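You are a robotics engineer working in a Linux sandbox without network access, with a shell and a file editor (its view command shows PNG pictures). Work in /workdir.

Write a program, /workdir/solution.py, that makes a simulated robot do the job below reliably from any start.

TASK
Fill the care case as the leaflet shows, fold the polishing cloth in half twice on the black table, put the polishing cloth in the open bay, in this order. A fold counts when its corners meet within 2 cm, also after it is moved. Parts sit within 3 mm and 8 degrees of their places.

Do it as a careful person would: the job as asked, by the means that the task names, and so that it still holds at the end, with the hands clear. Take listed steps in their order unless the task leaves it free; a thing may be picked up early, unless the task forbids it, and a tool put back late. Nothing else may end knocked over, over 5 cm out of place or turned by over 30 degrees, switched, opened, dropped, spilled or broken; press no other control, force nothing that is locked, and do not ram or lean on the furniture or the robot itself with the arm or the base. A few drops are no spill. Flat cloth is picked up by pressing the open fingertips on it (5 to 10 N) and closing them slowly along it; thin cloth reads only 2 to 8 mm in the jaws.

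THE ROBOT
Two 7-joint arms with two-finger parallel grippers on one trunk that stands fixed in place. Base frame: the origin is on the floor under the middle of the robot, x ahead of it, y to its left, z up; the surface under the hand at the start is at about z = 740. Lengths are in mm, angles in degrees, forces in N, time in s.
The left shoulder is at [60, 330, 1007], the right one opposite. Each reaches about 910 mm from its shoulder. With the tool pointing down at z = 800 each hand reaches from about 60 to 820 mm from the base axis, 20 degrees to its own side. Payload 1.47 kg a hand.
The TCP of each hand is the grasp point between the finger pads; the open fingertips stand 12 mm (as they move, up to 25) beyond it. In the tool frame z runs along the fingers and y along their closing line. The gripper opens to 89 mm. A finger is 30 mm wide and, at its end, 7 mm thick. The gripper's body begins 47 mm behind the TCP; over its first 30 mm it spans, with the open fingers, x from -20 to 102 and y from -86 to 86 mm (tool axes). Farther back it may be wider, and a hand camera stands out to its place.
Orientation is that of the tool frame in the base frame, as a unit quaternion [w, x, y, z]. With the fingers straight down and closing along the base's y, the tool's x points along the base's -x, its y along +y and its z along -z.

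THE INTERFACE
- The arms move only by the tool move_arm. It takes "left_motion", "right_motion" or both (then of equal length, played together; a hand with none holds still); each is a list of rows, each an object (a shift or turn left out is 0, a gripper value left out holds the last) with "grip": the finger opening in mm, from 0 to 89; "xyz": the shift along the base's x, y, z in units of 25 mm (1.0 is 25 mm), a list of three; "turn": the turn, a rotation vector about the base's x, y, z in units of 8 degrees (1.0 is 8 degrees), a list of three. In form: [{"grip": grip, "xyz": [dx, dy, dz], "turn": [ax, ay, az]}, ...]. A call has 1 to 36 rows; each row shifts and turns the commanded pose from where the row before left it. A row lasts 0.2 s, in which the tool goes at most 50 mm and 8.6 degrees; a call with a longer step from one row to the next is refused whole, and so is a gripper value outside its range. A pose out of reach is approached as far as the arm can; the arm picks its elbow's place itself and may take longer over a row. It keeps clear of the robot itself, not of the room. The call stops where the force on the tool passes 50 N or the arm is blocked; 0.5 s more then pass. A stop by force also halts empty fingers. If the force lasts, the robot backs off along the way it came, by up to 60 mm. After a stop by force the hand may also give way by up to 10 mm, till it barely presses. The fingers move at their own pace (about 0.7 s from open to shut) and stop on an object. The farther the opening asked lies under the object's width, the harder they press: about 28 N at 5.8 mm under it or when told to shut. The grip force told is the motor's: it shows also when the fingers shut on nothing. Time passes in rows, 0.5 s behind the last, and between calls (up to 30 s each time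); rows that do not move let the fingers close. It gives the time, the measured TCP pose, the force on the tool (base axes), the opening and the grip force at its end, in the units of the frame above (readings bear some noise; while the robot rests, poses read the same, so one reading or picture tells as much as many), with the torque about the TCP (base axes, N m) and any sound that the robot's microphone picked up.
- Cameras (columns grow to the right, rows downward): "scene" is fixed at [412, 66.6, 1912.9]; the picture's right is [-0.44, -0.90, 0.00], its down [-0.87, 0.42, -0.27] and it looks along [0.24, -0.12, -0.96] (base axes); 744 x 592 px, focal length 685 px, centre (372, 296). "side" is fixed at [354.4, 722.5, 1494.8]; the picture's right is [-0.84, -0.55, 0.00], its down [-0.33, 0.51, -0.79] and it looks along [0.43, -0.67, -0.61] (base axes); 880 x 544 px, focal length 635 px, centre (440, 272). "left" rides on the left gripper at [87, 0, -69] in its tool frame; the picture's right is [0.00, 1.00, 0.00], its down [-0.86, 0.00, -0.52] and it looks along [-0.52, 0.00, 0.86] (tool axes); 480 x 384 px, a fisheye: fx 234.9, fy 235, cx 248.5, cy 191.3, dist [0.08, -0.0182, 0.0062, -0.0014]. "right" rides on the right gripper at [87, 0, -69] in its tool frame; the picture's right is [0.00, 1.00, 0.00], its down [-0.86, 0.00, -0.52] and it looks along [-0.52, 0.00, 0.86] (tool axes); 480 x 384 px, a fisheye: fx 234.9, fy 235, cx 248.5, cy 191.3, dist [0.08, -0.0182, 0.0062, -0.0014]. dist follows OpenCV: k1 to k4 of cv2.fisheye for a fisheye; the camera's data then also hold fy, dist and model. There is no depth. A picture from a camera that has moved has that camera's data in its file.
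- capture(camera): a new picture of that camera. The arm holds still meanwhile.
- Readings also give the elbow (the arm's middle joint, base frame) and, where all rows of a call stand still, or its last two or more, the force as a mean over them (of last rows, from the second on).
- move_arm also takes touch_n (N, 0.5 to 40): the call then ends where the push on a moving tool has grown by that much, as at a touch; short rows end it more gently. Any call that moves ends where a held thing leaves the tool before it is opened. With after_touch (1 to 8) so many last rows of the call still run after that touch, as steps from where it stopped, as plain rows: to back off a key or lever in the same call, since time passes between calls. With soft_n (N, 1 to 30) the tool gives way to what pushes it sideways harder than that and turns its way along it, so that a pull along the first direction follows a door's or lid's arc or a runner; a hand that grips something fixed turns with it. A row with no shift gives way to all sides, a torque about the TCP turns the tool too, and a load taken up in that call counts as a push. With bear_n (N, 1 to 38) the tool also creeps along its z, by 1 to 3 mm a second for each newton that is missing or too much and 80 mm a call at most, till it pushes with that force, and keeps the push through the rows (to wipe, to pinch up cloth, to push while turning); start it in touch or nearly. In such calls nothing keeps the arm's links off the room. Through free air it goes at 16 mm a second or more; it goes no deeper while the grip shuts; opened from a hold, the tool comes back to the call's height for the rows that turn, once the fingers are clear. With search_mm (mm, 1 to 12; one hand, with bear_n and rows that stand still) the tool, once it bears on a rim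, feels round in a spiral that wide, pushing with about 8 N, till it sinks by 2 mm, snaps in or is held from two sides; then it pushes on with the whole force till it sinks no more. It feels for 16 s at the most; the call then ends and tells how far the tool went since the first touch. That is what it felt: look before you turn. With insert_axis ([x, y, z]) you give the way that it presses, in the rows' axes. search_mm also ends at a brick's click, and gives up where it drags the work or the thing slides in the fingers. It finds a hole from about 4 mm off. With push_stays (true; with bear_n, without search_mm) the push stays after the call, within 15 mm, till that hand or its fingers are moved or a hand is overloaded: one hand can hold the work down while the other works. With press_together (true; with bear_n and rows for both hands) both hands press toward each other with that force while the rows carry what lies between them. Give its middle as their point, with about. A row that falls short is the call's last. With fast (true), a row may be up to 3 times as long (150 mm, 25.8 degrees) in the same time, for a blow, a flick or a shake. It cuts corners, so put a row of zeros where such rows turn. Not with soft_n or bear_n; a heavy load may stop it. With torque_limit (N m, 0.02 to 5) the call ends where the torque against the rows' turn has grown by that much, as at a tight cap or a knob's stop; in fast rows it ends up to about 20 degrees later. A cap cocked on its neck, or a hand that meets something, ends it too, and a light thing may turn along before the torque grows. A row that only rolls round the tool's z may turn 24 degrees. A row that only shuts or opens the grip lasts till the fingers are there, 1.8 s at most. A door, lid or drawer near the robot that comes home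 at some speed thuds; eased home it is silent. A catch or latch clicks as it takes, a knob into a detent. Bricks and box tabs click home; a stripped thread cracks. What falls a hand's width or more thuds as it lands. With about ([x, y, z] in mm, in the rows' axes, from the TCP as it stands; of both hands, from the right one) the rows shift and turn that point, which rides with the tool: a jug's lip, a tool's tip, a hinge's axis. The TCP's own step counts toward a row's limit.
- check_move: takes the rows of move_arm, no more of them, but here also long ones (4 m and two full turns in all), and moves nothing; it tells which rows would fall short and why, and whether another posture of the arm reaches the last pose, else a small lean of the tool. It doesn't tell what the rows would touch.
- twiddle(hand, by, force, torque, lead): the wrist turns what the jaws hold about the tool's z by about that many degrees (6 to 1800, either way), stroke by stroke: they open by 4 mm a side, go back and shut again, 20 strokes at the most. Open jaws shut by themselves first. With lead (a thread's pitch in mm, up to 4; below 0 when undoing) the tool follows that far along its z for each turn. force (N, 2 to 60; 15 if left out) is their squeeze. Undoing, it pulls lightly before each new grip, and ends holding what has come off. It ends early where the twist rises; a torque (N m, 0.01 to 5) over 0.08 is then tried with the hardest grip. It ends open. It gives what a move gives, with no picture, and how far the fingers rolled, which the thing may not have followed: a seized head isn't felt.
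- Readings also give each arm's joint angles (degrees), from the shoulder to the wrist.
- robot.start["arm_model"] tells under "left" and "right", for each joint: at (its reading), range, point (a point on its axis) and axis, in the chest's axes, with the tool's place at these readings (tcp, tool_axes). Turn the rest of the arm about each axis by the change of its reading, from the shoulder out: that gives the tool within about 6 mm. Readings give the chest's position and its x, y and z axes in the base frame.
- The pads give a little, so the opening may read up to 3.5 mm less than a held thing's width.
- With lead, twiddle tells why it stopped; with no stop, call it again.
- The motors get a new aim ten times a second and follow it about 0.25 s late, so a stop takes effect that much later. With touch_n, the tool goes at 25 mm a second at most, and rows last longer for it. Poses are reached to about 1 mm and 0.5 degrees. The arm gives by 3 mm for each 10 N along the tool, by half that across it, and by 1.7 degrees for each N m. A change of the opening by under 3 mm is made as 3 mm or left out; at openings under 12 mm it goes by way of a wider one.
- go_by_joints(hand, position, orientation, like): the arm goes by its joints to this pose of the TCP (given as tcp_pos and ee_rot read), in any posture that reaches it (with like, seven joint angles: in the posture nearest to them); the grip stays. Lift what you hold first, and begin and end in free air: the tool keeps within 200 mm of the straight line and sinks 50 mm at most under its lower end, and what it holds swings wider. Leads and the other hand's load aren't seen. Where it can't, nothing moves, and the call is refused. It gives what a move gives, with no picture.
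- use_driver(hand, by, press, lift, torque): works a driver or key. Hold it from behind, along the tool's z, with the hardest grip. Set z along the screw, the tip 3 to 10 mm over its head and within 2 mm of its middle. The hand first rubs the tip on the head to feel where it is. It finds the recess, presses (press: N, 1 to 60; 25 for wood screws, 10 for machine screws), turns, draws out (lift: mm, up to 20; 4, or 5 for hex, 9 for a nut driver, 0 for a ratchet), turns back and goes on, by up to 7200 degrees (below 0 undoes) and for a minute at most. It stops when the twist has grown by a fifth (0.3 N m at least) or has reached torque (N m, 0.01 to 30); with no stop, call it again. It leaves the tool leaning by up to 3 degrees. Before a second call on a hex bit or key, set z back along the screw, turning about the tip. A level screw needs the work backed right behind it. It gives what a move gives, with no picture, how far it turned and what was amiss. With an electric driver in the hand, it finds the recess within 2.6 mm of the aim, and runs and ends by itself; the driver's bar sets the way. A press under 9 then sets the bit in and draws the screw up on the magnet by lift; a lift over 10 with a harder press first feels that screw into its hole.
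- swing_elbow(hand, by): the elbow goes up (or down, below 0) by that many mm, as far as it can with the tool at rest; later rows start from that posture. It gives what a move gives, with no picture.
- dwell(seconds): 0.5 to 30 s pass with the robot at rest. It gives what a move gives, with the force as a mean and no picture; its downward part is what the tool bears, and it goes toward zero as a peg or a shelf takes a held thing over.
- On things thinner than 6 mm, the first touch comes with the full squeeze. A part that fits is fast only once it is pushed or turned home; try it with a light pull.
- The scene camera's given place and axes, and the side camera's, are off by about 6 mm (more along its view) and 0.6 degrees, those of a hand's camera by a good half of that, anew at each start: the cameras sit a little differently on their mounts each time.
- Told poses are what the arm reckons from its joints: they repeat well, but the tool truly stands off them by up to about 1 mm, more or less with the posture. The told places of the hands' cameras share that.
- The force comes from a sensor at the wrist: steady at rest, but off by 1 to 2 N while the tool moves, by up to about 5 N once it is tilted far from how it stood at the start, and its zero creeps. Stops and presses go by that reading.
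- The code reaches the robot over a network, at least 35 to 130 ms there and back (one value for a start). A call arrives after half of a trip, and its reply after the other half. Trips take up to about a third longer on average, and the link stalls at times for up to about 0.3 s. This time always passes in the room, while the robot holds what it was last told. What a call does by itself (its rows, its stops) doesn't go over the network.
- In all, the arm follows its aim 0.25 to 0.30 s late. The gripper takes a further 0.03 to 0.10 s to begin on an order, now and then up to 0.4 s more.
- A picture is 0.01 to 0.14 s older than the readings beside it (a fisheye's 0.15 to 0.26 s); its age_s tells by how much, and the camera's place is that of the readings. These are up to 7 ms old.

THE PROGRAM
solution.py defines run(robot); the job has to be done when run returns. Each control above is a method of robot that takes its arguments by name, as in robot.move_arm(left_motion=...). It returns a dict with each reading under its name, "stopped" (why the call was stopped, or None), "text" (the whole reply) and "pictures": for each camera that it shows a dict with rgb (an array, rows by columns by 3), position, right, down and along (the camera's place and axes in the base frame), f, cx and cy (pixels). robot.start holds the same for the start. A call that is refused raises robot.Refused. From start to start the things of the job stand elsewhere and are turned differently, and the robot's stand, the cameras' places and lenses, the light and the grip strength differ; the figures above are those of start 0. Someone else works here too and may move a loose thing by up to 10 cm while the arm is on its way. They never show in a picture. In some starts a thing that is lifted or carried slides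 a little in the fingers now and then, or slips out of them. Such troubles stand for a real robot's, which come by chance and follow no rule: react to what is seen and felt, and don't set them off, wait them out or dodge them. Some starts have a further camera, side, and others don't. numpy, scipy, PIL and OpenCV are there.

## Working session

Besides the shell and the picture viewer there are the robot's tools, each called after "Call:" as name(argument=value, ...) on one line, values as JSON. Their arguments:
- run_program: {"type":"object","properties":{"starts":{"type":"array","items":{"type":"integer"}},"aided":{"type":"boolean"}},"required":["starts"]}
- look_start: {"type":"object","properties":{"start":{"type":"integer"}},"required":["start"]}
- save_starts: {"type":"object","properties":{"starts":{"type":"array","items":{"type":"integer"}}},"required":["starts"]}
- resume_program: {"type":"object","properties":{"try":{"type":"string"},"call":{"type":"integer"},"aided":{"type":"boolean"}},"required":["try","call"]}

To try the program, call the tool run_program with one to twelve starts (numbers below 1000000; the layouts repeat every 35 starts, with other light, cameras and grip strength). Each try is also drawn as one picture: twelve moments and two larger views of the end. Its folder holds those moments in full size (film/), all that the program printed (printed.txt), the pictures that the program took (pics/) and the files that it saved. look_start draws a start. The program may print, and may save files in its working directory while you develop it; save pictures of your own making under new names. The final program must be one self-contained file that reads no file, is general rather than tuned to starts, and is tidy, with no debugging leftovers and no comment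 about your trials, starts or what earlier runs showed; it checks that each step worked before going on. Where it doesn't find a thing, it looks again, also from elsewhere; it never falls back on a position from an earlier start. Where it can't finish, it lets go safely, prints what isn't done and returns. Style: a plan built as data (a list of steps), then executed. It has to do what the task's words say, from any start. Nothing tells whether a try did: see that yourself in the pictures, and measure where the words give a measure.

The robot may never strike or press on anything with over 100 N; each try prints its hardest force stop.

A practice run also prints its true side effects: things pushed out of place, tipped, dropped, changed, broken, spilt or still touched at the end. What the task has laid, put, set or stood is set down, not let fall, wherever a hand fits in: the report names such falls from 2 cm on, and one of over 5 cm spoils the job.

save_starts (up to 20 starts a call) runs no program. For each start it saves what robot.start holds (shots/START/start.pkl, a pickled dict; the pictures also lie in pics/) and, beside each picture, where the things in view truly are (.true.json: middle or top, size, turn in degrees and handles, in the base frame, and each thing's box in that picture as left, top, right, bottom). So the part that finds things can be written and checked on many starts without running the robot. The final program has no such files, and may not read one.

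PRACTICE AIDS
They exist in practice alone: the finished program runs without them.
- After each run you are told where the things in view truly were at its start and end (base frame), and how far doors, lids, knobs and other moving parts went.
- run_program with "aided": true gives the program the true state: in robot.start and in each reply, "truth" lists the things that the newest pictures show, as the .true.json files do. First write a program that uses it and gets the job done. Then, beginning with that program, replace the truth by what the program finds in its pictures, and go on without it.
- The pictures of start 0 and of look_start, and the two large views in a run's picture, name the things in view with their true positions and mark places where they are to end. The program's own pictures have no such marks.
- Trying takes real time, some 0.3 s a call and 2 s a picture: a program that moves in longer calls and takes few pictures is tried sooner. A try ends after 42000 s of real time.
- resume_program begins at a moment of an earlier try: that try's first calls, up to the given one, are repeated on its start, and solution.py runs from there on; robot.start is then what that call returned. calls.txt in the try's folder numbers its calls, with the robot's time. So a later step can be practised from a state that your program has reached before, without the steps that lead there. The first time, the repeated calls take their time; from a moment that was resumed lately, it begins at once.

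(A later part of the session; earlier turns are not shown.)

```bash
cd /workdir && cat src/b_body.py && cat src/c_sight.py
```

```text
# ---------------------------------------------------------------- the robot

ROW_TIME = 0.2
MOST_ROWS = 36
WRIST_BACK, WRIST_OUT, ARM_SPAN = 247.0, 76.0, 634.0
ROLL_RANGE = 150.0
CAMERA_AT = np.array([87.0, 0.0, -69.0])
USUAL_POSTURE = [10.0, -10.0, -10.0, 125.0, 0.0, 65.0, 0.0]


def hand_boxes(gap):
    """The gripper, its camera and the wrist as boxes in the tool frame: lower and upper corners."""
    tip, inner, link = tip_length(gap), gap / 2, 53.0 + 0.4 * gap
    jaw = [[(-15, inner, tip - 8), (15, inner + 7, tip)],
           [(-15, inner, tip - 42), (15, inner + 13, tip - 8)],
           [(-14, inner, -42), (14, (inner + 21 + link) / 2, tip - 42)],
           [(-14, inner, -75), (14, link, -42)]]
    mirrored = [[(a[0], -b[1], a[2]), (b[0], -a[1], b[2])] for a, b in jaw]
    return np.array(jaw + mirrored + [[(-24, -50, -70), (24, 50, -45)], [(-36, -50, -150), (36, 50, -70)],
                                      [(-56, -17, -125), (-32, 17, -78)], [(70, -16, -102), (111, 16, -62)],
                                      [(36, -10, -135), (90, 10, -85)], [(-46, -46, -300), (46, 46, -150)]], float)


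def hand_points(pose, gap):
    """Points all over the hand at this pose."""
    boxes = hand_boxes(gap)
    shares = np.array(list(itertools.product([0.0, 0.5, 1.0], repeat=3)))
    return pose.pos + (boxes[:, :1] + shares * (boxes[:, 1:] - boxes[:, :1])).reshape(-1, 3) @ pose.axes.T


def hand_clearance(pose, gap, points):
    """How near the hand at this pose comes to any of these points."""
    local = (points - pose.pos) @ pose.axes
    local = local[np.abs(local[:, :2]).max(1) < 150.0]
    boxes = hand_boxes(gap)[:, :, None]
    beyond = np.maximum(boxes[:, 0] - local, local - boxes[:, 1])
    return float((np.linalg.norm(np.maximum(beyond, 0.0), axis=-1) + np.minimum(beyond.max(-1), 0.0)).min(initial=40.0))


class Body:
    """Both arms and the cameras. It keeps track of the commanded poses, as rows are relative."""

    def __init__(self, robot):
        self.robot = robot
        self.now = robot.start
        chest = np.array(self.now["chest position"])
        self.shoulder = {h: chest + robot.start["arm_model"][h]["point"][0] for h in HANDS}
        self.mount = {h: np.zeros(6) for h in HANDS}
        self.aim = {}
        for hand in HANDS:
            roll = SIDE[hand] * self.now[hand + "_joint angles"][6]
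            self.aim[hand] = self.measured(hand, self.outward(hand, self.now[hand + "_tcp_pos"]) + roll)

    def measured(self, hand, yaw_near=None):
        w, x, y, z = self.now[hand + "_ee_rot"]
        yaw_near = self.aim[hand].yaw if yaw_near is None else yaw_near
        return Pose.of(self.now[hand + "_tcp_pos"], Rotation.from_quat([x, y, z, w]), yaw_near)

    def gap(self, hand):
        return self.now[hand + "_finger_gap"]

    def force(self, hand):
        return np.array(self.now[hand + "_force"])

    def outward(self, hand, xy):
        """The bearing from the shoulder to a place; the wrist rolls about equally far to both sides of it."""
        return bearing(np.asarray(xy)[:2] - self.shoulder[hand][:2])

    def stretch(self, hand, pose):
        """How far the wrist is from the shoulder at this pose."""
        finger = pose.axes[:, 2]
        span = pose.pos - WRIST_BACK * finger - self.shoulder[hand]
        along = span @ finger
        return float(np.hypot(along, norm(span - along * finger) - WRIST_OUT))

    def reaches(self, hand, pose):
        roll = abs(pose.yaw - self.outward(hand, pose.pos))
        return roll <= ROLL_RANGE and 220.0 <= self.stretch(hand, pose) <= ARM_SPAN

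    def reaching(self, hand, tip, yaw, gap=0.0, lean=(0.0, 0.0)):
        """The pose that brings the fingertips to a place, leaning outward no more than it must."""
        out = heading(self.outward(hand, tip))
        for more in np.arange(0.0, 50.0):
            pose = Pose.by_tip(tip, yaw, lean + more * out, gap)
            if self.stretch(hand, pose) <= ARM_SPAN - 4.0:
                break
        return pose

    def lifted(self, hand, pose, by):
        """The pose with its fingertips higher, leaning further only where the arm is too short for that."""
        if self.stretch(hand, pose.raised(by)) <= ARM_SPAN:
            return pose.raised(by)
        return self.reaching(hand, pose.tip() + [0.0, 0.0, by], pose.yaw, lean=pose.lean)

    def apart(self, poses, gap=40.0):
        """Whether both hands and forearms have room at these poses."""
        wrists = {h: (p.pos - WRIST_BACK * p.axes[:, 2])[:2] for h, p in poses.items()}
        for hand in HANDS:
            forearm = np.linspace(self.shoulder[hand][:2], wrists[hand] - WRIST_OUT * heading(
                self.outward(hand, wrists[hand])), 30)
            if np.linalg.norm(forearm - wrists[OTHER[hand]], axis=1).min() < 160.0:
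                return False
        return hand_clearance(poses["left"], gap, hand_points(poses["right"], gap)) > 8.0

    def look(self, camera):
        view = View(self.robot.capture(camera=camera)["pictures"][camera])
        return view.remounted(self.mount[camera]) if camera in HANDS else view

    def send(self, rows, **options):
        self.now = self.robot.move_arm(**{hand + "_motion": r for hand, r in rows.items()}, **options)
        return self.now["stopped"]

    def set_grip(self, hands, openings, **options):
        """Work the fingers through a list of openings, one to a row, while the arms stand."""
        hands = [hands] if isinstance(hands, str) else hands
        return self.send({h: [{"grip": float(g)} for g in np.atleast_1d(openings)] for h in hands}, **options)

    def _spaced(self, paths, speed):
        """Cut paths of equally many poses into rows, with a soft start and a soft end."""
        turn_rate = max(speed, 240.0) / 240.0 * 7.8
        legs = [max(max(norm(b.pos - a.pos) / (speed * ROW_TIME), 1e-3,
                        np.hypot(b.yaw - a.yaw, norm(b.lean - a.lean)) / turn_rate)
                    for a, b in pairs) for pairs in zip(*(itertools.pairwise(p) for p in paths.values()))]
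        marks = np.concatenate([[0.0], np.cumsum(legs)])
        soft_in, soft_out = ([0.5], [0.5, 0.15]) if speed > 80.0 else ([], [])
        steps = soft_in + [1.0] * max(int(np.ceil(marks[-1] - sum(soft_in + soft_out))), int(speed <= 80.0)) + soft_out
        places = np.interp(np.cumsum(steps) / sum(steps) * marks[-1], marks, np.arange(len(marks)))
        whole = np.minimum(places.astype(int), len(legs) - 1)
        return {hand: [path[0]] + [path[i].toward(path[i + 1], place - i) for i, place in zip(whole, places)]
                for hand, path in paths.items()}

    def move(self, paths, speed=240.0, grip=None, rest=0, **options):
        """Take one or both hands through their poses. Returns whether a touch ended the move."""
        paths = {h: [self.aim[h]] + (p if isinstance(p, list) else [p]) for h, p in paths.items()}
        poses = {h: p[1:] + [p[-1]] * rest for h, p in self._spaced(paths, speed).items()}
        count = len(next(iter(poses.values())))
        return any(self._play({h: p[first:first + MOST_ROWS] for h, p in poses.items()}, [grip] * MOST_ROWS,
                              **options, **({"fast": True} if speed > 240.0 else {}))
                   for first in range(0, count, MOST_ROWS))

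    def press(self, poses, grips, force):
        """Play one pose and one opening to a row while the fingertips bear on what is under them."""
        self._play({h: [self.aim[h]] * 4 + [q.shifted(self.aim[h].pos - p[0].pos) for q in p] for h, p in poses.items()},
                   [grips[0]] * 4 + list(grips), bear_n=force)

    def _play(self, poses, grips, **options):
        stopped = self.send({h: [self._row(a, b, g) for a, b, g in zip([self.aim[h]] + p, p, grips)]
                             for h, p in poses.items()}, **options)
        touched = "as was asked" in (stopped or "")
        short = "out of reach" in self.now["text"] and max(self._off(h, p[-1]) for h, p in poses.items()) > 6.0
        for hand, path in poses.items():
            begin, end, actual = self.aim[hand], path[-1], self.measured(hand)
            if touched:
                line = unit(end.pos - begin.pos)
                self.aim[hand] = begin.shifted((actual.pos - begin.pos) @ line * line)
            elif stopped or short:
                self.aim[hand] = actual
            elif "bear_n" in options:
                finger = end.axes[:, 2]
                self.aim[hand] = end.shifted(((actual.pos - end.pos) @ finger + 0.3 * options["bear_n"]) * finger)
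            else:
                free = norm(self.force(hand)) < 3.0
                self.aim[hand] = actual if free and self._off(hand, end) > 2.0 else end
        if short or (stopped and not touched):
            raise Trouble(stopped or "an arm fell short of its aim")
        return touched

    def _off(self, hand, pose):
        actual = self.measured(hand)
        return max(norm(actual.pos - pose.pos), 2.0 * np.degrees((actual.rot * pose.rot.inv()).magnitude()))

    @staticmethod
    def _row(a, b, grip):
        row = {"xyz": ((b.pos - a.pos) / 25.0).tolist(),
               "turn": ((b.rot * a.rot.inv()).as_rotvec(degrees=True) / 8.0).tolist()}
        return row if grip is None else {**row, "grip": float(grip)}

    def trim(self, hand, pose):
        """Take out what is left between the measured pose and the wanted one."""
        for _ in range(2):
            if self._off(hand, pose) < 0.6:
                break
            self.send({hand: [self._row(self.measured(hand), pose, None), {}]})
        self.aim[hand] = pose

    def rise(self, hands, height):
        """Lift the fingertips straight up to a height, where they are below it."""
        lifts = {h: height - self.aim[h].tip()[2] for h in hands}
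        if max(lifts.values()) > 1.0:
            self.move({h: self.lifted(h, self.aim[h], max(by, 0.0)) for h, by in lifts.items()})

    def park(self, hands=HANDS):
        """Take the hands out to the sides, where they hide nothing, with the arms in their usual posture."""
        rests = {h: Pose(np.array([330.0, SIDE[h] * 520.0, 980.0]), SIDE[h] * 30.0) for h in hands}
        away = {h: p for h, p in rests.items() if self._off(h, p) > 5.0}
        if away:
            self.rise(away, 900.0)
            self.move(away)
        for hand in away:
            joints = self.now[hand + "_joint angles"]
            if joints[5] < 10.0 or abs(joints[2]) > 70.0 or abs(joints[4]) > 60.0:
                x, y, z, w = rests[hand].rot.as_quat()
                try:
                    self.now = self.robot.go_by_joints(hand=hand, position=rests[hand].pos.tolist(),
                                                       orientation=[w, x, y, z], like=USUAL_POSTURE)
                except self.robot.Refused:
                    continue
                self.aim[hand] = self.measured(hand)

    def viewpoint(self, hand, target, distance, yaw=None):
        """A pose from which the hand's camera has the target midway between the fingertips and the picture's top."""
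        out = self.outward(hand, target)
        sight = np.array([-np.sin(np.radians(15.0)), 0.0, np.cos(np.radians(15.0))])
        for lean in np.arange(15.0 if yaw is None else 0.0, 50.0):
            pose = Pose(np.asarray(target, float), out if yaw is None else yaw, lean * heading(out))
            pose = pose.shifted(-pose.axes @ (distance * sight + CAMERA_AT))
            if self.stretch(hand, pose) <= ARM_SPAN - 4.0:
                break
        return pose

    def look_from(self, hand, pose):
        self.rise([hand], min(pose.tip()[2], 880.0))
        self.move({hand: pose}, grip=OPEN, rest=1)
        return self.look(hand)


# ---------------------------------------------------------------- seeing the room

TABLE_Z, FLOOR_Z, INSERT_Z, RIM_Z = 740.0, 748.0, 766.0, 780.0
CASE_HALF = np.array([108.0, 166.0])
CASE_WALL, DIVIDER_Y, BAY_Y = 8.0, 40.0, -61.0
LEAFLET_HEIGHT, LEAFLET_DEPTH = 265.0, 195.0


@dataclass(frozen=True)
class Frame:
    """A place on the table and the bearing of its own x axis."""
    xy: np.ndarray
    yaw: float

    @property
    def axes(self):
        return np.array([heading(self.yaw), heading(self.yaw + 90.0)])

    def to_room(self, local):
        local = np.asarray(local, float)
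        return np.concatenate([self.xy + local[..., :2] @ self.axes, local[..., 2:]], -1)

    def to_local(self, points):
        points = np.asarray(points, float)
        return np.concatenate([(points[..., :2] - self.xy) @ self.axes.T, points[..., 2:]], -1)

    def outside(self, points, half):
        """How far points lie outside a rectangle about this frame; below zero inside it."""
        beyond = np.abs(self.to_local(points)[..., :2]) - half
        return np.linalg.norm(np.maximum(beyond, 0.0), axis=-1) + np.minimum(beyond.max(-1), 0.0)


@dataclass
class Room:
    """The table's edges, the foot line of the standing leaflet, and the case."""
    near: float
    right: float
    left: float
    leaflet: Frame = None
    leaflet_half: float = 0.0
    case: Frame = None

    def inside(self, xy):
        """How far points are from the nearest of the table's near and side edges."""
        return np.minimum(xy[..., 0] - self.near, np.minimum(xy[..., 1] - self.right, self.left - xy[..., 1]))

    def off_leaflet(self, points):
        """How far points are from the leaflet, whose face leans back from its foot."""
        if self.leaflet is None:
            return np.full(points.shape[:-1], 999.0)
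        deep, side, z = np.moveaxis(self.leaflet.to_local(points), -1, 0)
        front = (z - TABLE_Z) * LEAFLET_DEPTH / 2 / LEAFLET_HEIGHT - deep
        return np.max([front, np.abs(side) - self.leaflet_half, z - TABLE_Z - LEAFLET_HEIGHT], 0)

    def free(self, xy, margin=0.0):
        """Where the bare table top is."""
        return ((self.inside(xy) > margin) & (self.case.outside(xy, CASE_HALF) > margin)
                & (self.off_leaflet(at(xy, TABLE_Z)) > margin))


def tinted(view):
    """The picture in multiples of the table's colour, which takes out the light and the camera's cast."""
    colours = view.sample(at(Grid([620.0, 0.0], np.array([300.0, 640.0]), 8.0).xy, TABLE_Z)).reshape(-1, 3)
    dull = (colours[:, 1] > 20) & (colours[:, 1] < 110) & (colours[:, 0] < 1.3 * colours[:, 1])
    table = np.median(colours[dull], 0) if dull.sum() > 50 else [54.0, 49.0, 42.0]
    return (view.rgb / table).astype(np.float32)


def colour_masks(colours):
    red, green, blue = np.moveaxis(cv2.GaussianBlur(colours, (0, 0), 0.8) + 0.02, -1, 0)
    ruddy, warm = red / green, green / blue
    return {"table": (green > 0.45) & (green < 1.6) & (ruddy < 1.15) & (warm < 1.2),
            "paper": (green > 1.9) & (ruddy < 1.18) & (warm < 1.3),
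            "wood": (green > 0.8) & (ruddy > 1.18) & (ruddy < 1.56) & (warm > 1.3),
            "insert": (red > 0.6) & (ruddy > 1.5) & (warm < 1.35),
            "cloth": (red > 1.0) & (ruddy > 1.56) & (warm > 1.45)}


def disc(radius):
    return cv2.getStructuringElement(cv2.MORPH_ELLIPSE, (2 * int(radius) + 1,) * 2)


def outlines(mask, grid, close=0.0, trim=0.0):
    """The outer outlines of a mask's patches in the room, counterclockwise and largest first."""
    mask = cv2.morphologyEx(mask.astype(np.uint8), cv2.MORPH_CLOSE, disc(close / grid.cell))
    mask = cv2.morphologyEx(mask, cv2.MORPH_OPEN, disc(trim / grid.cell))
    found = cv2.findContours(mask, cv2.RETR_EXTERNAL, cv2.CHAIN_APPROX_NONE)[0]
    return [grid.place(c[:, 0]) for c in sorted(found, key=cv2.contourArea, reverse=True)]


def area(outline):
    return cv2.contourArea(outline.astype(np.float32))


def box_around(outline):
    """The smallest rectangle around an outline, as a frame and its half sizes."""
    centre, size, yaw = cv2.minAreaRect(outline.astype(np.float32))
    return Frame(np.array(centre), yaw), np.array(size) / 2


def find_room(view):
    """The table and the leaflet, as seen by a camera that overlooks them."""
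    grid = Grid([600.0, 0.0], np.array([520.0, 840.0]), 4.0)
    masks = colour_masks(view.sample(at(grid.xy, TABLE_Z), tinted(view)))
    steps = (masks["table"][:-4] & masks["wood"][4:]).sum(1) * (grid.xy[2:-2, 0, 0] < 560.0)
    near = grid.xy[np.argmax(ndimage.uniform_filter1d(steps, 3)) + 2, 0, 0]
    tops = outlines(masks["table"] & (grid.xy[..., 0] > near), grid, close=8.0, trim=12.0)
    if steps.max() * grid.cell < 300.0 or not tops:
        raise Trouble("the table's edge is not in view")
    room = Room(near, tops[0][:, 1].min(), tops[0][:, 1].max())
    for sheet in outlines(masks["paper"] & (grid.xy[..., 0] > near + 300.0), grid, close=16.0, trim=12.0)[:3]:
        hull = cv2.convexHull(sheet.astype(np.float32))
        ring = cv2.approxPolyDP(hull, 8.0, True)[:, 0].astype(float)
        feet = [(a, b) for a, b in zip(ring, np.roll(ring, -1, 0))
                if 330.0 < norm(b - a) < 470.0 and abs(wrap(bearing(b - a) + 90.0)) < 30.0]
        if feet:
            a, b = feet[0]
            room.leaflet, room.leaflet_half = Frame((a + b) / 2, bearing(b - a) + 90.0), norm(b - a) / 2 + 10.0
            break
    return room


def find_case(view, room):
    """Roughly where the case is; its y axis points from the open bay to the red insert."""
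    grid = Grid([room.near + 330.0, 0.0], np.array([330.0, 800.0]), 3.0)
    masks = colour_masks(view.sample(at(grid.xy, RIM_Z), tinted(view)))
    on_table = (room.inside(grid.xy) > 20.0) & (room.off_leaflet(at(grid.xy, TABLE_Z)) > -20.0)
    for outline in outlines((masks["wood"] | masks["insert"]) & on_table, grid, close=6.0, trim=9.0)[:3]:
        frame, half = box_around(outline)
        frame = Frame(frame.xy, frame.yaw + 90.0 * (half[0] > half[1]))
        insert = frame.to_local(grid.xy[masks["insert"] & (frame.outside(grid.xy, CASE_HALF) < 0.0)])
        if np.abs(np.sort(half) - CASE_HALF).max() < 16.0 and len(insert) > 300:
            return Frame(frame.xy, wrap(frame.yaw + 180.0 * (np.median(insert[:, 1]) < 0.0)))
    return None


def edge_pixels(view, image, points, normals, reach):
    """Along each normal, the pixel where the image rises most steeply, and how steeply."""
    offsets = np.linspace(-1.3 * reach, 1.3 * reach, 41)
    probes = points[:, None] + normals[:, None] * offsets[:, None]
    slopes = ndimage.gaussian_filter1d(view.sample(probes, image), 0.5 / (offsets[1] - offsets[0]) + 0.5, order=1)
    best = np.argmax(slopes[:, 4:-4], 1) + 4
    rows = np.arange(len(points))
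    return view.project(probes[rows, best]), slopes[rows, best] / (offsets[1] - offsets[0])


def case_edges(pockets):
    """Points on the edges of the rim and of these pockets, with normals toward the wood or the insert."""
    ways = [heading(a) for a in range(0, 360, 90)]
    edges = []

    def straight(centre, half, z, inward, kind, sides=ways):
        for way in sides:
            for share in np.linspace(-0.85, 0.85, 12):
                xy = centre + half * (way + share * across(way))
                edges.append([*xy, z, *(-way if inward else way), 0.0, kind])

    inner = CASE_HALF - CASE_WALL
    low = DIVIDER_Y + CASE_WALL / 2
    straight(np.zeros(2), CASE_HALF - 0.4, RIM_Z, True, 0)
    straight(np.array([0.0, (inner[1] + low) / 2]), np.array([inner[0], (inner[1] - low) / 2]) - 0.2, RIM_Z, False, 0)
    for centre, half, is_round in pockets:
        if is_round:
            edges += [[*(centre + half * heading(a)), INSERT_Z, *heading(a), 0.0, 1] for a in range(0, 360, 15)]
        else:
            straight(centre, half, INSERT_Z, False, 1)
    edges = np.array(edges)
    return edges[:, :3], edges[:, 3:6], edges[:, 6] > 0


def slide_to_insert(view, case):
    """The case's frame, shifted to where its red insert shows in a near picture."""
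    grid = Grid([0.0, 100.0], np.array([170.0, 130.0]), 2.0)
    red = colour_masks(view.sample(case.to_room(at(grid.xy, INSERT_Z + 6.0)), tinted(view)))["insert"]
    cover = cv2.boxFilter(red.astype(np.float32), -1, (57, 99), borderType=cv2.BORDER_CONSTANT)
    best = grid.xy[cover >= 0.99 * cover.max()].mean(0)
    return Frame(case.to_room(best - [0.0, 101.0]), case.yaw)


def fit_case(views, case, pockets, calibrate=False):
    """Fit the case's edges in hand pictures. Returns its frame, the camera's true mounting and the share seen."""
    points, normals, on_insert = case_edges(pockets)
    pictures = [tinted(view) for view in views]
    looseness = np.array([3.0] * 3 + [0.35] * 3) * (1.0 if calibrate else 1e-3)

    def placed(state):
        frame = Frame(state[:2], state[2])
        return frame.to_room(points), at(normals[:, :2] @ frame.axes, 0.0)

    def misses(state, seen, spread):
        spots, ways = placed(state)
        off = np.concatenate([((view.remounted(state[3:]).on_level(pixels, spots[:, 2:]) - spots) * ways).sum(1)[clear]
                              for view, (pixels, clear) in zip(views, seen)])
        return np.concatenate([np.arctan(off / spread / 2.0) * 2.0 * spread, state[3:] / looseness])

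    state = np.concatenate([case.xy, [case.yaw], np.zeros(6)])
    for reach in (10.0, 7.0, 4.0, 2.0, 2.0):
        seen = []
        for view, colours in zip(views, pictures):
            wood, red = (edge_pixels(view.remounted(state[3:]), image, *placed(state), reach)
                         for image in (colours[..., 1].copy(), colours[..., 0] - colours[..., 1]))
            seen.append((np.where(on_insert[:, None], red[0], wood[0]), np.where(on_insert, red[1] > 0.04, wood[1] > 0.1)))
        fit = least_squares(misses, state, args=(seen, reach / 5.0))
        state = fit.x
    return Frame(state[:2], state[2]), state[3:], np.sum(np.abs(fit.fun[:-6]) < 0.6) / len(points) / len(views)


def find_cloth(view, room, level=TABLE_Z + 3.0, cell=1.0):
    """The outline of the cloth, and whether all of it is in the picture."""
    grid = Grid([room.near + 300.0, (room.left + room.right) / 2], np.array([340.0, 660.0]), cell)
    colours = view.sample(at(grid.xy, level), tinted(view))
    on_table = room.inside(grid.xy) > 4.0
    patches = outlines(colour_masks(colours)["cloth"] & on_table, grid, close=3.0, trim=2.0)
    if not patches or area(patches[0]) < 4000.0:
        return None, False
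    surely = np.zeros(grid.shape, np.uint8)
    cv2.fillPoly(surely, [np.round(grid.pixel(patches[0])).astype(np.int32)], 1)
    redness = colours[..., 0] - colours[..., 2]
    reach = disc(3.0 / cell + 1)
    fringe = (cv2.dilate(surely, reach) > 0) & (redness > np.maximum(0.5 * cv2.dilate(redness, reach), 0.4))
    outline = outlines(fringe | (cv2.erode(surely, reach) > 0), grid, close=2.0)[0]
    unseen = cv2.dilate((colours.max(-1) < 0.08).astype(np.uint8), disc(8.0 / cell))
    return outline, grid.read(unseen, outline).mean() < 0.01


@dataclass(frozen=True)
class Corner:
    """A point of the cloth's outline, the way it points, and how much it looks like one of the cloth's own corners."""
    xy: np.ndarray
    out: np.ndarray
    score: float
    runs: tuple


def evenly(outline):
    """The outline, smoothed, with a point on each millimetre."""
    ring = ndimage.gaussian_filter1d(outline, 1.5, axis=0, mode="wrap")
    ring = np.vstack([ring, ring[:1]])
    gone = np.concatenate([[0.0], np.cumsum(np.linalg.norm(np.diff(ring, axis=0), axis=1))])
    return np.stack([np.interp(np.arange(gone[-1]), gone, ring[:, k]) for k in (0, 1)], -1)


def fitted_line(points):
    middle = points.mean(0)
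    way = np.linalg.svd(points - middle, full_matrices=False)[2][0]
    return middle, way * np.sign(way @ (points[-1] - points[0]))


def cloth_corners(view, outline):
    """The outline's points; an own corner is square and sharp, has straight edges and lies in one even layer."""
    ring = evenly(outline)
    shade = np.log(cv2.GaussianBlur(tinted(view)[..., :2].sum(-1), (0, 0), 0.7) + 0.1)
    back, on = ring - np.roll(ring, 14, 0), np.roll(ring, -14, 0) - ring
    bend = np.degrees(np.arctan2(back[:, 0] * on[:, 1] - back[:, 1] * on[:, 0], (back * on).sum(1)))
    corners = []
    for i in np.flatnonzero((bend == ndimage.maximum_filter1d(bend, 25, mode="wrap")) & (bend > 30.0)):
        sides = [np.take(ring, i + way * np.arange(5, 330), 0, mode="wrap") for way in (-1, 1)]
        lines = [fitted_line(side[:26]) for side in sides]
        angle = np.degrees(np.arccos(np.clip(lines[0][1] @ lines[1][1], -1.0, 1.0)))
        if not 20.0 < angle < 150.0:
            continue
        strays = [np.abs((side - p) @ across(way)) > 2.0 + 0.08 * np.arange(len(side)) for side, (p, way) in zip(sides, lines)]
        runs = tuple(5.0 + np.argmax(np.append(stray, True)) for stray in strays)
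        tip = np.linalg.solve([across(way) for _, way in lines], [p @ across(way) for p, way in lines])
        wedge = tip + np.stack(np.meshgrid(*[np.arange(5.0, 50.0, 2.0)] * 2), -1) @ np.array([way for _, way in lines])
        within = np.add.outer(*[np.arange(5.0, 50.0, 2.0)] * 2) < 62.0
        shades = view.sample(at(wedge, TABLE_Z + 3.0), shade)[within]
        blunt, uneven = norm(tip - ring[i]), np.subtract(*np.percentile(shades, [97, 3]))
        score = (np.exp(-((angle - 90.0) / 25.0) ** 2) * np.prod(np.minimum(runs, 80.0) / 80.0) ** 0.6
                 * np.exp(-max(blunt - 3.5, 0.0) / 4.0) * np.exp(-max(uneven - 0.1, 0.0) / 0.35))
        corners.append(Corner(ring[i] + unit(tip - ring[i]) * min(blunt, 2.0), -unit(lines[0][1] + lines[1][1]), score, runs))
        DEBUG.append((ring[i], angle, runs, blunt, uneven, score))
    return sorted(corners, key=lambda corner: -corner.score)
DEBUG=[]
```

```bash
cd /workdir && ls exp tools src && cat build.sh && cat exp/lib.py && cat exp/cl.py exp/cl3.py exp/cl4.py
```

```text
exp:
cl.py
cl2.py
cl3.py
cl4.py
cl5.py
cl6.py
e1.py
e2.py
e3.py
e4.py
e5.py
e6.py
e7.py
e8.py
lib.py

src:
a_base.py
b_body.py
c_sight.py

tools:
common.py
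show.py
sum.sh
t_case.py
t_corner.py
t_room.py
#!/bin/bash
cd /workdir; cat "$@" > solution.py; python3 -m py_compile solution.py

import time, sys, os, pickle, traceback, json
LOG=open('log.txt','w'); T0=time.time()
START=int(os.getcwd().split('start')[-1].split('_')[0]) if 'start' in os.getcwd() else 0
def log(*a): print(*a,file=LOG,flush=True)
def r0(a,n=0): return np.round(np.asarray(a,float),n).astype(int if n==0 else float).tolist()
_Body=Body
class Body(_Body):
    k=0
    def T(s,name): return [t for t in s.truth if t['name']==name][0]
    def __init__(s,robot):
        if 'arm_model' not in robot.start:
            robot.start['arm_model']={h:{'point':[np.array([60.,SIDE[h]*330,0])]} for h in HANDS}
        super().__init__(robot); s.truth=robot.start.get('truth',[]); s.verbose=True
    def note(s,r):
        if 'truth' in r: s.truth=list({t['name']:t for t in s.truth+r['truth']}.values())
    def corners(s): return np.array(s.T('polishing cloth')['own_corners'])
    def cl(s):
        try: t=s.T('polishing cloth'); return f"{r0(t['own_corners'])} {t['lies_open']}"
        except Exception: return ''
    def send(s,rows,**kw):
        st=super().send(rows,**kw); n=s.now; s.note(n)
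        extra=[l for l in n['text'].split('\n') if not l.startswith(('left_','right_','time','chest')) and 'allow a turn' not in l]
        who=[f.name for f in traceback.extract_stack()[:-1] if f.name not in('move','set_grip')][-1]
        log(f"  [{n['time']:.1f} r{time.time()-T0:.0f}] {who}",*[f"{h[0]} {r0(n[h+'_tcp_pos'],1)} y{s.measured(h).yaw:.0f} l{norm(s.measured(h).lean):.0f} F{n[h+'_force']} g{n[h+'_finger_gap']} J{r0(n[h+'_joint angles'])}".replace(', ',',') for h in rows],' '.join(extra)[:170],s.cl() if s.verbose else '')
        return st
    def look(s,camera,tag=''):
        r=s.robot.capture(camera=camera); s.note(r); s.k+=1
        p=r['pictures'][camera]
        tag=tag or traceback.extract_stack()[-2].name
        os.makedirs('obs',exist_ok=True)
        pickle.dump(dict(pic={k:v for k,v in p.items() if k!='rgb'},file=sorted(f for f in os.listdir('pics') if f.endswith(camera+'.png'))[-1],cam=camera,tag=tag,truth=s.truth,now={k:v for k,v in s.now.items() if k not in('pictures','truth','text','arm_model')},mount=s.mount.get(camera)),open(f'obs/{s.k:03d}.pkl','wb'))
        log(f'  pic {s.k} {camera} {tag}')
        v=View(p)
        return v.remounted(s.mount[camera]) if camera in HANDS else v
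def yaw_for(B,h,xy,close_dir,prefer=None):
    if prefer is None: prefer=B.outward(h,xy)
    return prefer+wrap(bearing(close_dir)+90-prefer,180)
def home(h): return Pose(np.array([400.,SIDE[h]*450,960.]),SIDE[h]*20)
PARTS={'groove wash bottle':(34,98),'stylus drops vial':(22,60),'bubble level':(42,32),'singles adapter':(38,38),'tip putty pot':(28,40),'groove brush':(26,38)}
def clear_parts(B,ylim=400):
    tb=B.T('black table')['top']; h='left'; lim=max(tb[1]+ylim-20,330)
    spots=[np.array([tb[0]-325+k*70,tb[1]+y]) for y in (600,520) for k in range(4)]
    for n,(d,ht) in list(PARTS.items())*2:
        try: t=B.T(n)
        except IndexError: continue
        if t['centre'][1]>lim or t['centre'][2]<740: continue
        if t.get('tilt',0)>20: ht=30
        yaw=yaw_for(B,h,t['centre'],across(heading(t['yaw']))) if 'brush' in n else B.outward(h,t['centre'])
        g=B.reaching(h,at(t['centre'],740+max(ht-45,8)),yaw,d)
        try:
            B.move({h:[B.reaching(h,g.tip()+[0,0,110],yaw),g]},speed=500,grip=d+25); B.set_grip(h,[d-6])
            free=[p for p in spots if all(norm(p-u['centre'][:2])>62 for u in B.truth if u['name'] in PARTS)]
            q=replace(g,pos=at(free[0],g.pos[2]+2))
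            B.move({h:[B.reaching(h,g.tip()+[0,0,110],yaw),q.at_height(880),q]},speed=400)
        except Trouble as e: log('clear',n,e)
        B.set_grip(h,[d+20]); B.move({h:B.reaching(h,at(B.aim[h].pos,880),B.aim[h].yaw)},speed=500); B.look('scene','cleared')
def run(robot):
    B=Body(robot)
    try: experiment(B)
    except Exception: log(traceback.format_exc())

def pinch_pose(B,h,xy,cd,g,prefer=None,lean=None):
    yaw=yaw_for(B,h,xy,cd,prefer)
    if lean is not None: return Pose.by_tip(at(xy,741+15*np.sin(np.radians(abs(lean)))),yaw,lean*heading(yaw),g)
    s=np.sign(heading(yaw)@heading(B.outward(h,xy)))
    for l in range(0,30):
        P=Pose.by_tip(at(xy,741+15*np.sin(np.radians(l))),yaw,s*l*heading(yaw),g)
        if B.stretch(h,P.raised(20))<ARM_SPAN-2: return P
    return None
def over(B,h,P,z=100):
    Q=B.reaching(h,P.tip()+[0,0,z],P.yaw)
    return Q if B.stretch(h,P.raised(z))>ARM_SPAN-2 else P.raised(z)
def do_pinch(B,Ps,g,f=7,n=3,lift=25,z=100):
    B.move({h:[B.aim[h].at_height(max(B.aim[h].pos[2],765+z-20)),over(B,h,P,z),P.raised(8)] for h,P in Ps.items()},grip=g,speed=400,pressing=True)
    for h,P in Ps.items():
        B.move({h:P.raised(-6)},speed=25,touch_n=3,pressing=True)
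        B.set_grip(h,[g]*3+list(np.linspace(g,0,n+1)[1:]),bear_n=f)
    for h in Ps:
        try: B.move({h:B.aim[h].raised(lift)},speed=100)
        except Trouble as e: log(e)
    return all(B.gap(h)>0.6 for h in Ps)
def corner_pinch(B,h,i,prefer):
    for tr in range(4):
        c=B.corners(); mid=np.array(B.T('polishing cloth')['centre']); d=unit((mid-c[i])[:2])
        P=pinch_pose(B,h,c[i][:2]+d*(34+4*tr),d if tr%2==0 else across(d),36,prefer) or pinch_pose(B,h,c[i][:2]+d*(36+4*tr),across(d),36,prefer)
        if do_pinch(B,{h:P},36): return
    raise Trouble('no pinch')
def place(B):
    tb=B.T('black table')['top']; c=B.T('care case')
    ym=c['centre'][1]+abs(np.sin(np.radians(c['yaw'])))*108+abs(np.cos(np.radians(c['yaw'])))*166
    return tb[0]-355, max(ym+200,60)
def hang_lay(B,shake=False):
    x0,Y=place(B)
    a,b=B.aim['left'].pos,B.aim['right'].pos
    w=norm((a-b)[:2]); turn=wrap(90-bearing(a-b))
    yaw={h:np.clip(B.aim[h].yaw+turn,-100 if h=='left' else -115,115 if h=='left' else 100) for h in HANDS}
    def both(x,z,w): return {h:B.reaching(h,[x,Y+SIDE[h]*w/2,z],yaw[h]) for h in HANDS}
    def path(*ps): return {h:[p[h] for p in ps] for h in HANDS}
    w=max(w-15,190)
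    X=max(x0+60,330)
    B.move(path({h:B.reaching(h,B.aim[h].tip()+[-30,0,80],B.aim[h].yaw) for h in HANDS},both(X,1060,w)))
    B.move(both(X,1060,400),speed=25,touch_n=2.0)
    w=norm(B.aim['left'].tip()-B.aim['right'].tip())-3
    log('STRETCH',w)
    if shake:
        B.move(path(both(X+80,1090,w-6),both(X-40,1060,w-6),both(X+80,1090,w-6),both(X,1060,w)),speed=650)
    B.look('side')
    xs=max(x0-25,260)
    B.move(path(both(xs,1050,w),both(xs+20,980,w),both(x0+215,790,w),both(x0+300,756,w)),speed=200)
    B.set_grip(HANDS,[30])
    B.move({h:[over(B,h,B.aim[h],70),home(h)] for h in HANDS},speed=400); B.look('scene','laid')
    log('LAID',B.cl())
def order(B):
    c=B.corners(); i=np.argsort(c[:,0]); near=sorted(i[:2],key=lambda k:-c[k,1]); far=sorted(i[2:],key=lambda k:-c[k,1])
    return dict(zip(HANDS,near)),dict(zip(HANDS,far))
def flat(B):
    c=B.corners(); s=[norm(c[i]-c[i-1]) for i in range(4)]
    log('SIDES',r0(s),r0([norm(c[0]-c[2]),norm(c[1]-c[3])]))
    return min(s)>285 and B.T('polishing cloth')['lies_open']>.92
def flatten(B):
    B.move({h:home(h) for h in HANDS},speed=500); B.look('scene')
    B.verbose=False; clear_parts(B,380); B.verbose=True
    corner_pinch(B,'left',2,0)
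    c=B.corners()
    B.move({'left':B.reaching('left',at(c[3][:2]+[150,170],820),B.aim['left'].yaw+45)})
    corner_pinch(B,'right',3,-20)
    hang_lay(B,START%2==1)
    for k in range(3):
        if flat(B): return
        near,far=order(B)
        for h in HANDS: corner_pinch(B,h,near[h],SIDE[h]*10)
        hang_lay(B,START%2==1)
    flat(B)
def fold1(B,g,inx,iny,along,zrel=752,apex=.75,lean_end=0,f=7):
    near,far=order(B); c=B.corners()[:,:2]; Ps={}; tgt={}
    for h in HANDS:
        u=unit(c[near[h]]-c[far[h]]); v=unit(c[far[OTHER[h]]]-c[far[h]])
        Ps[h]=pinch_pose(B,h,c[far[h]]+u*inx+v*iny,u if along else v,g,SIDE[h]*80 if along else 0)
        tgt[h]=c[near[h]]-u*inx+unit(c[near[OTHER[h]]]-c[near[h]])*iny
    if not do_pinch(B,Ps,g,f,lift=12): raise Trouble('fold1 pinch')
    paths={}
    for h in HANDS:
        p0=Ps[h].tip()[:2]; L=norm(tgt[h]-p0); pts=[]
        for t in np.linspace(0,1,9)[1:]:
            q=at(p0+(tgt[h]-p0)*(1-np.cos(np.pi*t))/2,zrel+np.sin(np.pi*t)*L/2*apex)
            P=B.reaching(h,q,Ps[h].yaw)
            if lean_end and t*lean_end>norm(P.lean): P=Pose.by_tip(q,P.yaw,unit(p0-tgt[h])*lean_end*t)
            pts.append(P)
        paths[h]=pts
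    B.move(paths,speed=150)
    B.look('side','held1')
    B.set_grip(HANDS,[25])
    B.move({h:[B.aim[h].raised(60),home(h)] for h in HANDS},speed=300); B.look('scene','fold1')
    d=B.corners()
    log('FOLD1',[r0(d[far[h]]-d[near[h]]) for h in HANDS],'moved',[r0(d[near[h],:2]-c[near[h]]) for h in HANDS],B.T('polishing cloth')['top_z'])
    return near,far
def spread(B):
    c=B.corners(); return r0([norm(c[i]-c[j]) for i,j in ((0,1),(1,2),(2,3),(3,0),(0,2),(1,3))])
def fold2(B,near,far,g,ins,mode,f=7):
    c=B.corners()[:,:2]; h='left'
    L=(c[near['left']]+c[far['left']])/2; R=(c[near['right']]+c[far['right']])/2
    u=unit(R-L); v=across(u)
    p0=(L+u*ins if mode!='mid' else (L+R)/2)+v*70; p1=R-u*ins+v*70
    P=pinch_pose(B,h,p0,u,g,0)
    if not do_pinch(B,{h:P},g,f,lift=12): raise Trouble('fold2 pinch')
    if mode=='mid':
        B.move({h:P.raised(165)},speed=120); B.look('side','held2')
        B.move({h:[P.shifted(at(-u*15,130)),P.shifted(at(-u*140,25)),P.shifted(at(-u*160,12))]},speed=120)
    else:
        n=norm(p1-p0)
        B.move({h:[Pose.by_tip(at(p0+(p1-p0)*(1-np.cos(np.pi*t))/2,756+np.sin(np.pi*t)*n/2*.75),P.yaw) for t in np.linspace(0,1,9)[1:]]},speed=150)
    B.look('side','held2')
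    B.set_grip(h,[30])
    B.move({h:[B.aim[h].raised(70),home(h)]},speed=300); B.look('scene','fold2'); B.look('side','fold2')
    log('FOLD2',spread(B),B.cl(),B.T('polishing cloth')['top_z'])
def press_close(B,Ps,g,f,n=10):
    B.move({h:P.raised(3) for h,P in Ps.items()},speed=50,pressing=True,grip=g)
    B.set_grip(list(Ps),[g]*5+list(np.linspace(g,0,n+1)[1:])+[0,0],bear_n=f)
    try: B.move({h:P.raised(12) for h,P in Ps.items()},speed=50,rest=2)
    except Trouble as e: log('LIFT',e)
def stroke(B,xy,by,yaws,f=3,g=0):
    Ps={h:B.reaching(h,at(xy[h],741),yaws[h],g) for h in xy}
    B.move({h:[over(B,h,P,60),P.raised(12)] for h,P in Ps.items()},grip=g,speed=400)
    B.move({h:P.raised(2) for h,P in Ps.items()},speed=50,pressing=True)
    n=max(int(max(norm(b) for b in by.values())/8),2)
    B.send({h:[{}]*4+[{'xyz':[*(by[h]/n/25),0]}]*n for h in Ps},bear_n=f)
    for h in Ps: B.aim[h]=B.measured(h)
    B.move({h:over(B,h,B.aim[h],50) for h in Ps},speed=200)
def leaned(B,h,tip,yaw,lean):
    P=Pose.by_tip(tip,yaw,lean); out=heading(B.outward(h,tip))
    while B.stretch(h,P)>ARM_SPAN-4 and norm(lean)<45: lean=lean+out; P=Pose.by_tip(tip,yaw,lean)
    return P
def drag_lay(B,tips,yaws,d,hang,start,drop=175,lean=35,tag=''):
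    def both(s,z,l=0): return {h:leaned(B,h,at(tips[h]+d*(s+start),740+z),yaws[h],-d*l) for h in tips}
    B.move(path(both(-start,hang+25),both(-25,hang+30)),speed=120,rest=3); B.look('side','hang'+tag)
    log('HANG',[B.gap(h) for h in tips],r0(740+hang+30-B.corners()[:,2]))
    B.move(path(both(0,hang),both(90,60,lean/2),both(150,18,lean),both(drop,12,lean)),speed=120)
    B.set_grip(list(tips),[26])
    B.move(path(both(drop+25,16,lean),both(drop+45,45,lean),both(drop+45,90,0)),speed=120)
    B.move({h:home(h) for h in tips},speed=400); B.look('scene','fold'+tag)
def smooth_far(B,f=3):
    near,far=order(B); c=B.corners()[:,:2]; m=c.mean(0)
    d={h:unit(c[far[h]]-m) for h in HANDS}
    stroke(B,{h:c[far[h]]-d[h]*20 for h in HANDS},{h:unit(c[far[h]]-c[near[h]]+.35*(c[far[h]]-c[far[OTHER[h]]]))*32 for h in HANDS},{h:0 for h in HANDS},f)
    log('SMOOTH',spread(B),B.cl())
def fold_1(B,g,f,off=0,L=None):
    near,far=order(B); c=B.corners()[:,:2]
    v=unit(c[near['left']]-c[near['right']]); u=-across(v)
    L=L or max(norm(c[far[h]]-c[near[h]]) for h in HANDS)
    Ps={h:pinch_pose(B,h,c[near[h]]+unit(c[far[h]]-c[near[h]])*(L/2+off)-SIDE[h]*v*16,u,g,SIDE[h]*80) for h in HANDS}
    B.move({h:[over(B,h,P,70),P.raised(25)] for h,P in Ps.items()},grip=g,speed=400)
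    press_close(B,Ps,g,f)
    e=B.corners()[:,:2]
    log('PINCH1',g,f,[(B.gap(h),r0([(Ps[h].pos[:2]-e[near[h]])@u,(e[far[h]]-Ps[h].pos[:2])@u])) for h in HANDS])
    x0=B.T('black table')['top'][0]-355
    drag_lay(B,{h:Ps[h].tip(g)[:2] for h in HANDS},{h:Ps[h].yaw for h in HANDS},-u,140,(Ps['left'].pos[0]+Ps['right'].pos[0])/2-(x0+250),tag='1')
    e=B.corners()
    log('FOLD1',[r0(e[far[h]]-e[near[h]]) for h in HANDS],B.T('polishing cloth')['top_z'])
    return near,far
def fold_2(B,near,far,g,f,ins,off=0):
    h='left'
    c=B.corners()[:,:2]; L=(c[near['left']]+c[far['left']])/2; R=(c[near['right']]+c[far['right']])/2
    v=unit(L-R); u=-across(v); p=(L+R)/2-u*ins+v*off
    P=pinch_pose(B,h,p,v,g,0)
    B.move({h:[over(B,h,P,70),P.raised(25)]},grip=g,speed=400); B.look(h,'hover2')
    press_close(B,{h:P},g,f); e=B.corners()[:,:2]
    log('PINCH2',g,f,B.gap(h),r0([(e[k]-p)@v for k in (near['left'],far['left'],near['right'],far['right'])]))
    B.look(h,'pinched2')
    drag_lay(B,{h:p},{h:P.yaw},v,125 if g>60 else 140,-90,tag="2",drop=160 if g>60 else 175)
    log('FOLD2',spread(B),B.cl(),B.T('polishing cloth')['top_z'])
    return u,v,p
def carry(B,u,v,p,g,ins):
    h='left'; m=B.corners()[:,:2].mean(0); q=m+v*(138-ins); q+=u*((p-q)@u)
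    P=pinch_pose(B,h,q,v,g,0)
    B.move({h:[over(B,h,P,70),P.raised(25)]},grip=g,speed=400); B.look(h,'hover3')
    press_close(B,{h:P},g,10); B.look(h,'pinched3')
    drag_lay(B,{h:q},{h:P.yaw},v,120,-150,tag='3',drop=160,lean=20)
    log('CARRY',spread(B),B.cl(),B.T('polishing cloth')['top_z'])
def unpinch(B,hs,g,f=5):
    B.set_grip(hs,[0]*3+list(np.linspace(0,g,7)[1:]),bear_n=f)
def hang_lay(B,end):
    x0,Y=place(B)
    a,b=B.aim['left'].pos,B.aim['right'].pos
    w=norm((a-b)[:2]); turn=wrap(90-bearing(a-b))
    yaw={h:np.clip(B.aim[h].yaw+turn,-100 if h=='left' else -115,115 if h=='left' else 100) for h in HANDS}
    def both(x,z,w): return {h:B.reaching(h,[x,Y+SIDE[h]*w/2,z],yaw[h]) for h in HANDS}
    w=max(w-15,190)
    X=max(x0+60,330)
    B.move(path({h:B.reaching(h,B.aim[h].tip()+[-30,0,80],B.aim[h].yaw) for h in HANDS},both(X,1060,w)))
    B.move(both(X,1060,400),speed=25,touch_n=2.0)
    w=norm(B.aim['left'].tip()-B.aim['right'].tip())-3
    log('STRETCH',w,yaw)
    xs=max(x0-25,260)
    if end==0:
        B.move(path(both(xs,1050,w),both(xs+20,980,w),both(x0+215,790,w),both(x0+300,756,w)),speed=200)
        B.set_grip(HANDS,[30])
    else:
        B.move(path(both(xs,1050,w),both(xs+20,980,w),both(x0+215,800,w),both(x0+300,778,w),both(x0+275,746,w-30)),speed=200)
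        if end==1:
            B.move(both(x0+295,746,w),speed=60,pressing=True)
            unpinch(B,HANDS,40,4)
        else:
            unpinch(B,HANDS,30,4)
            B.send({h:[{'xyz':[.25,SIDE[h]*.17,0]}]*4 for h in HANDS},bear_n=3)
            for h in HANDS: B.aim[h]=B.measured(h)
    B.move({h:[over(B,h,B.aim[h],70),home(h)] for h in HANDS},speed=400); B.look('scene','laid')
    log('LAID',B.cl())
def flatten1(B,end):
    B.move({h:home(h) for h in HANDS},speed=500); B.look('scene')
    B.verbose=False; clear_parts(B,380); B.verbose=True
    corner_pinch(B,'left',2,0)
    c=B.corners()
    B.move({'left':B.reaching('left',at(c[3][:2]+[150,170],820),B.aim['left'].yaw+45)})
    corner_pinch(B,'right',3,-20)
    hang_lay(B,end)
    flat(B)
```

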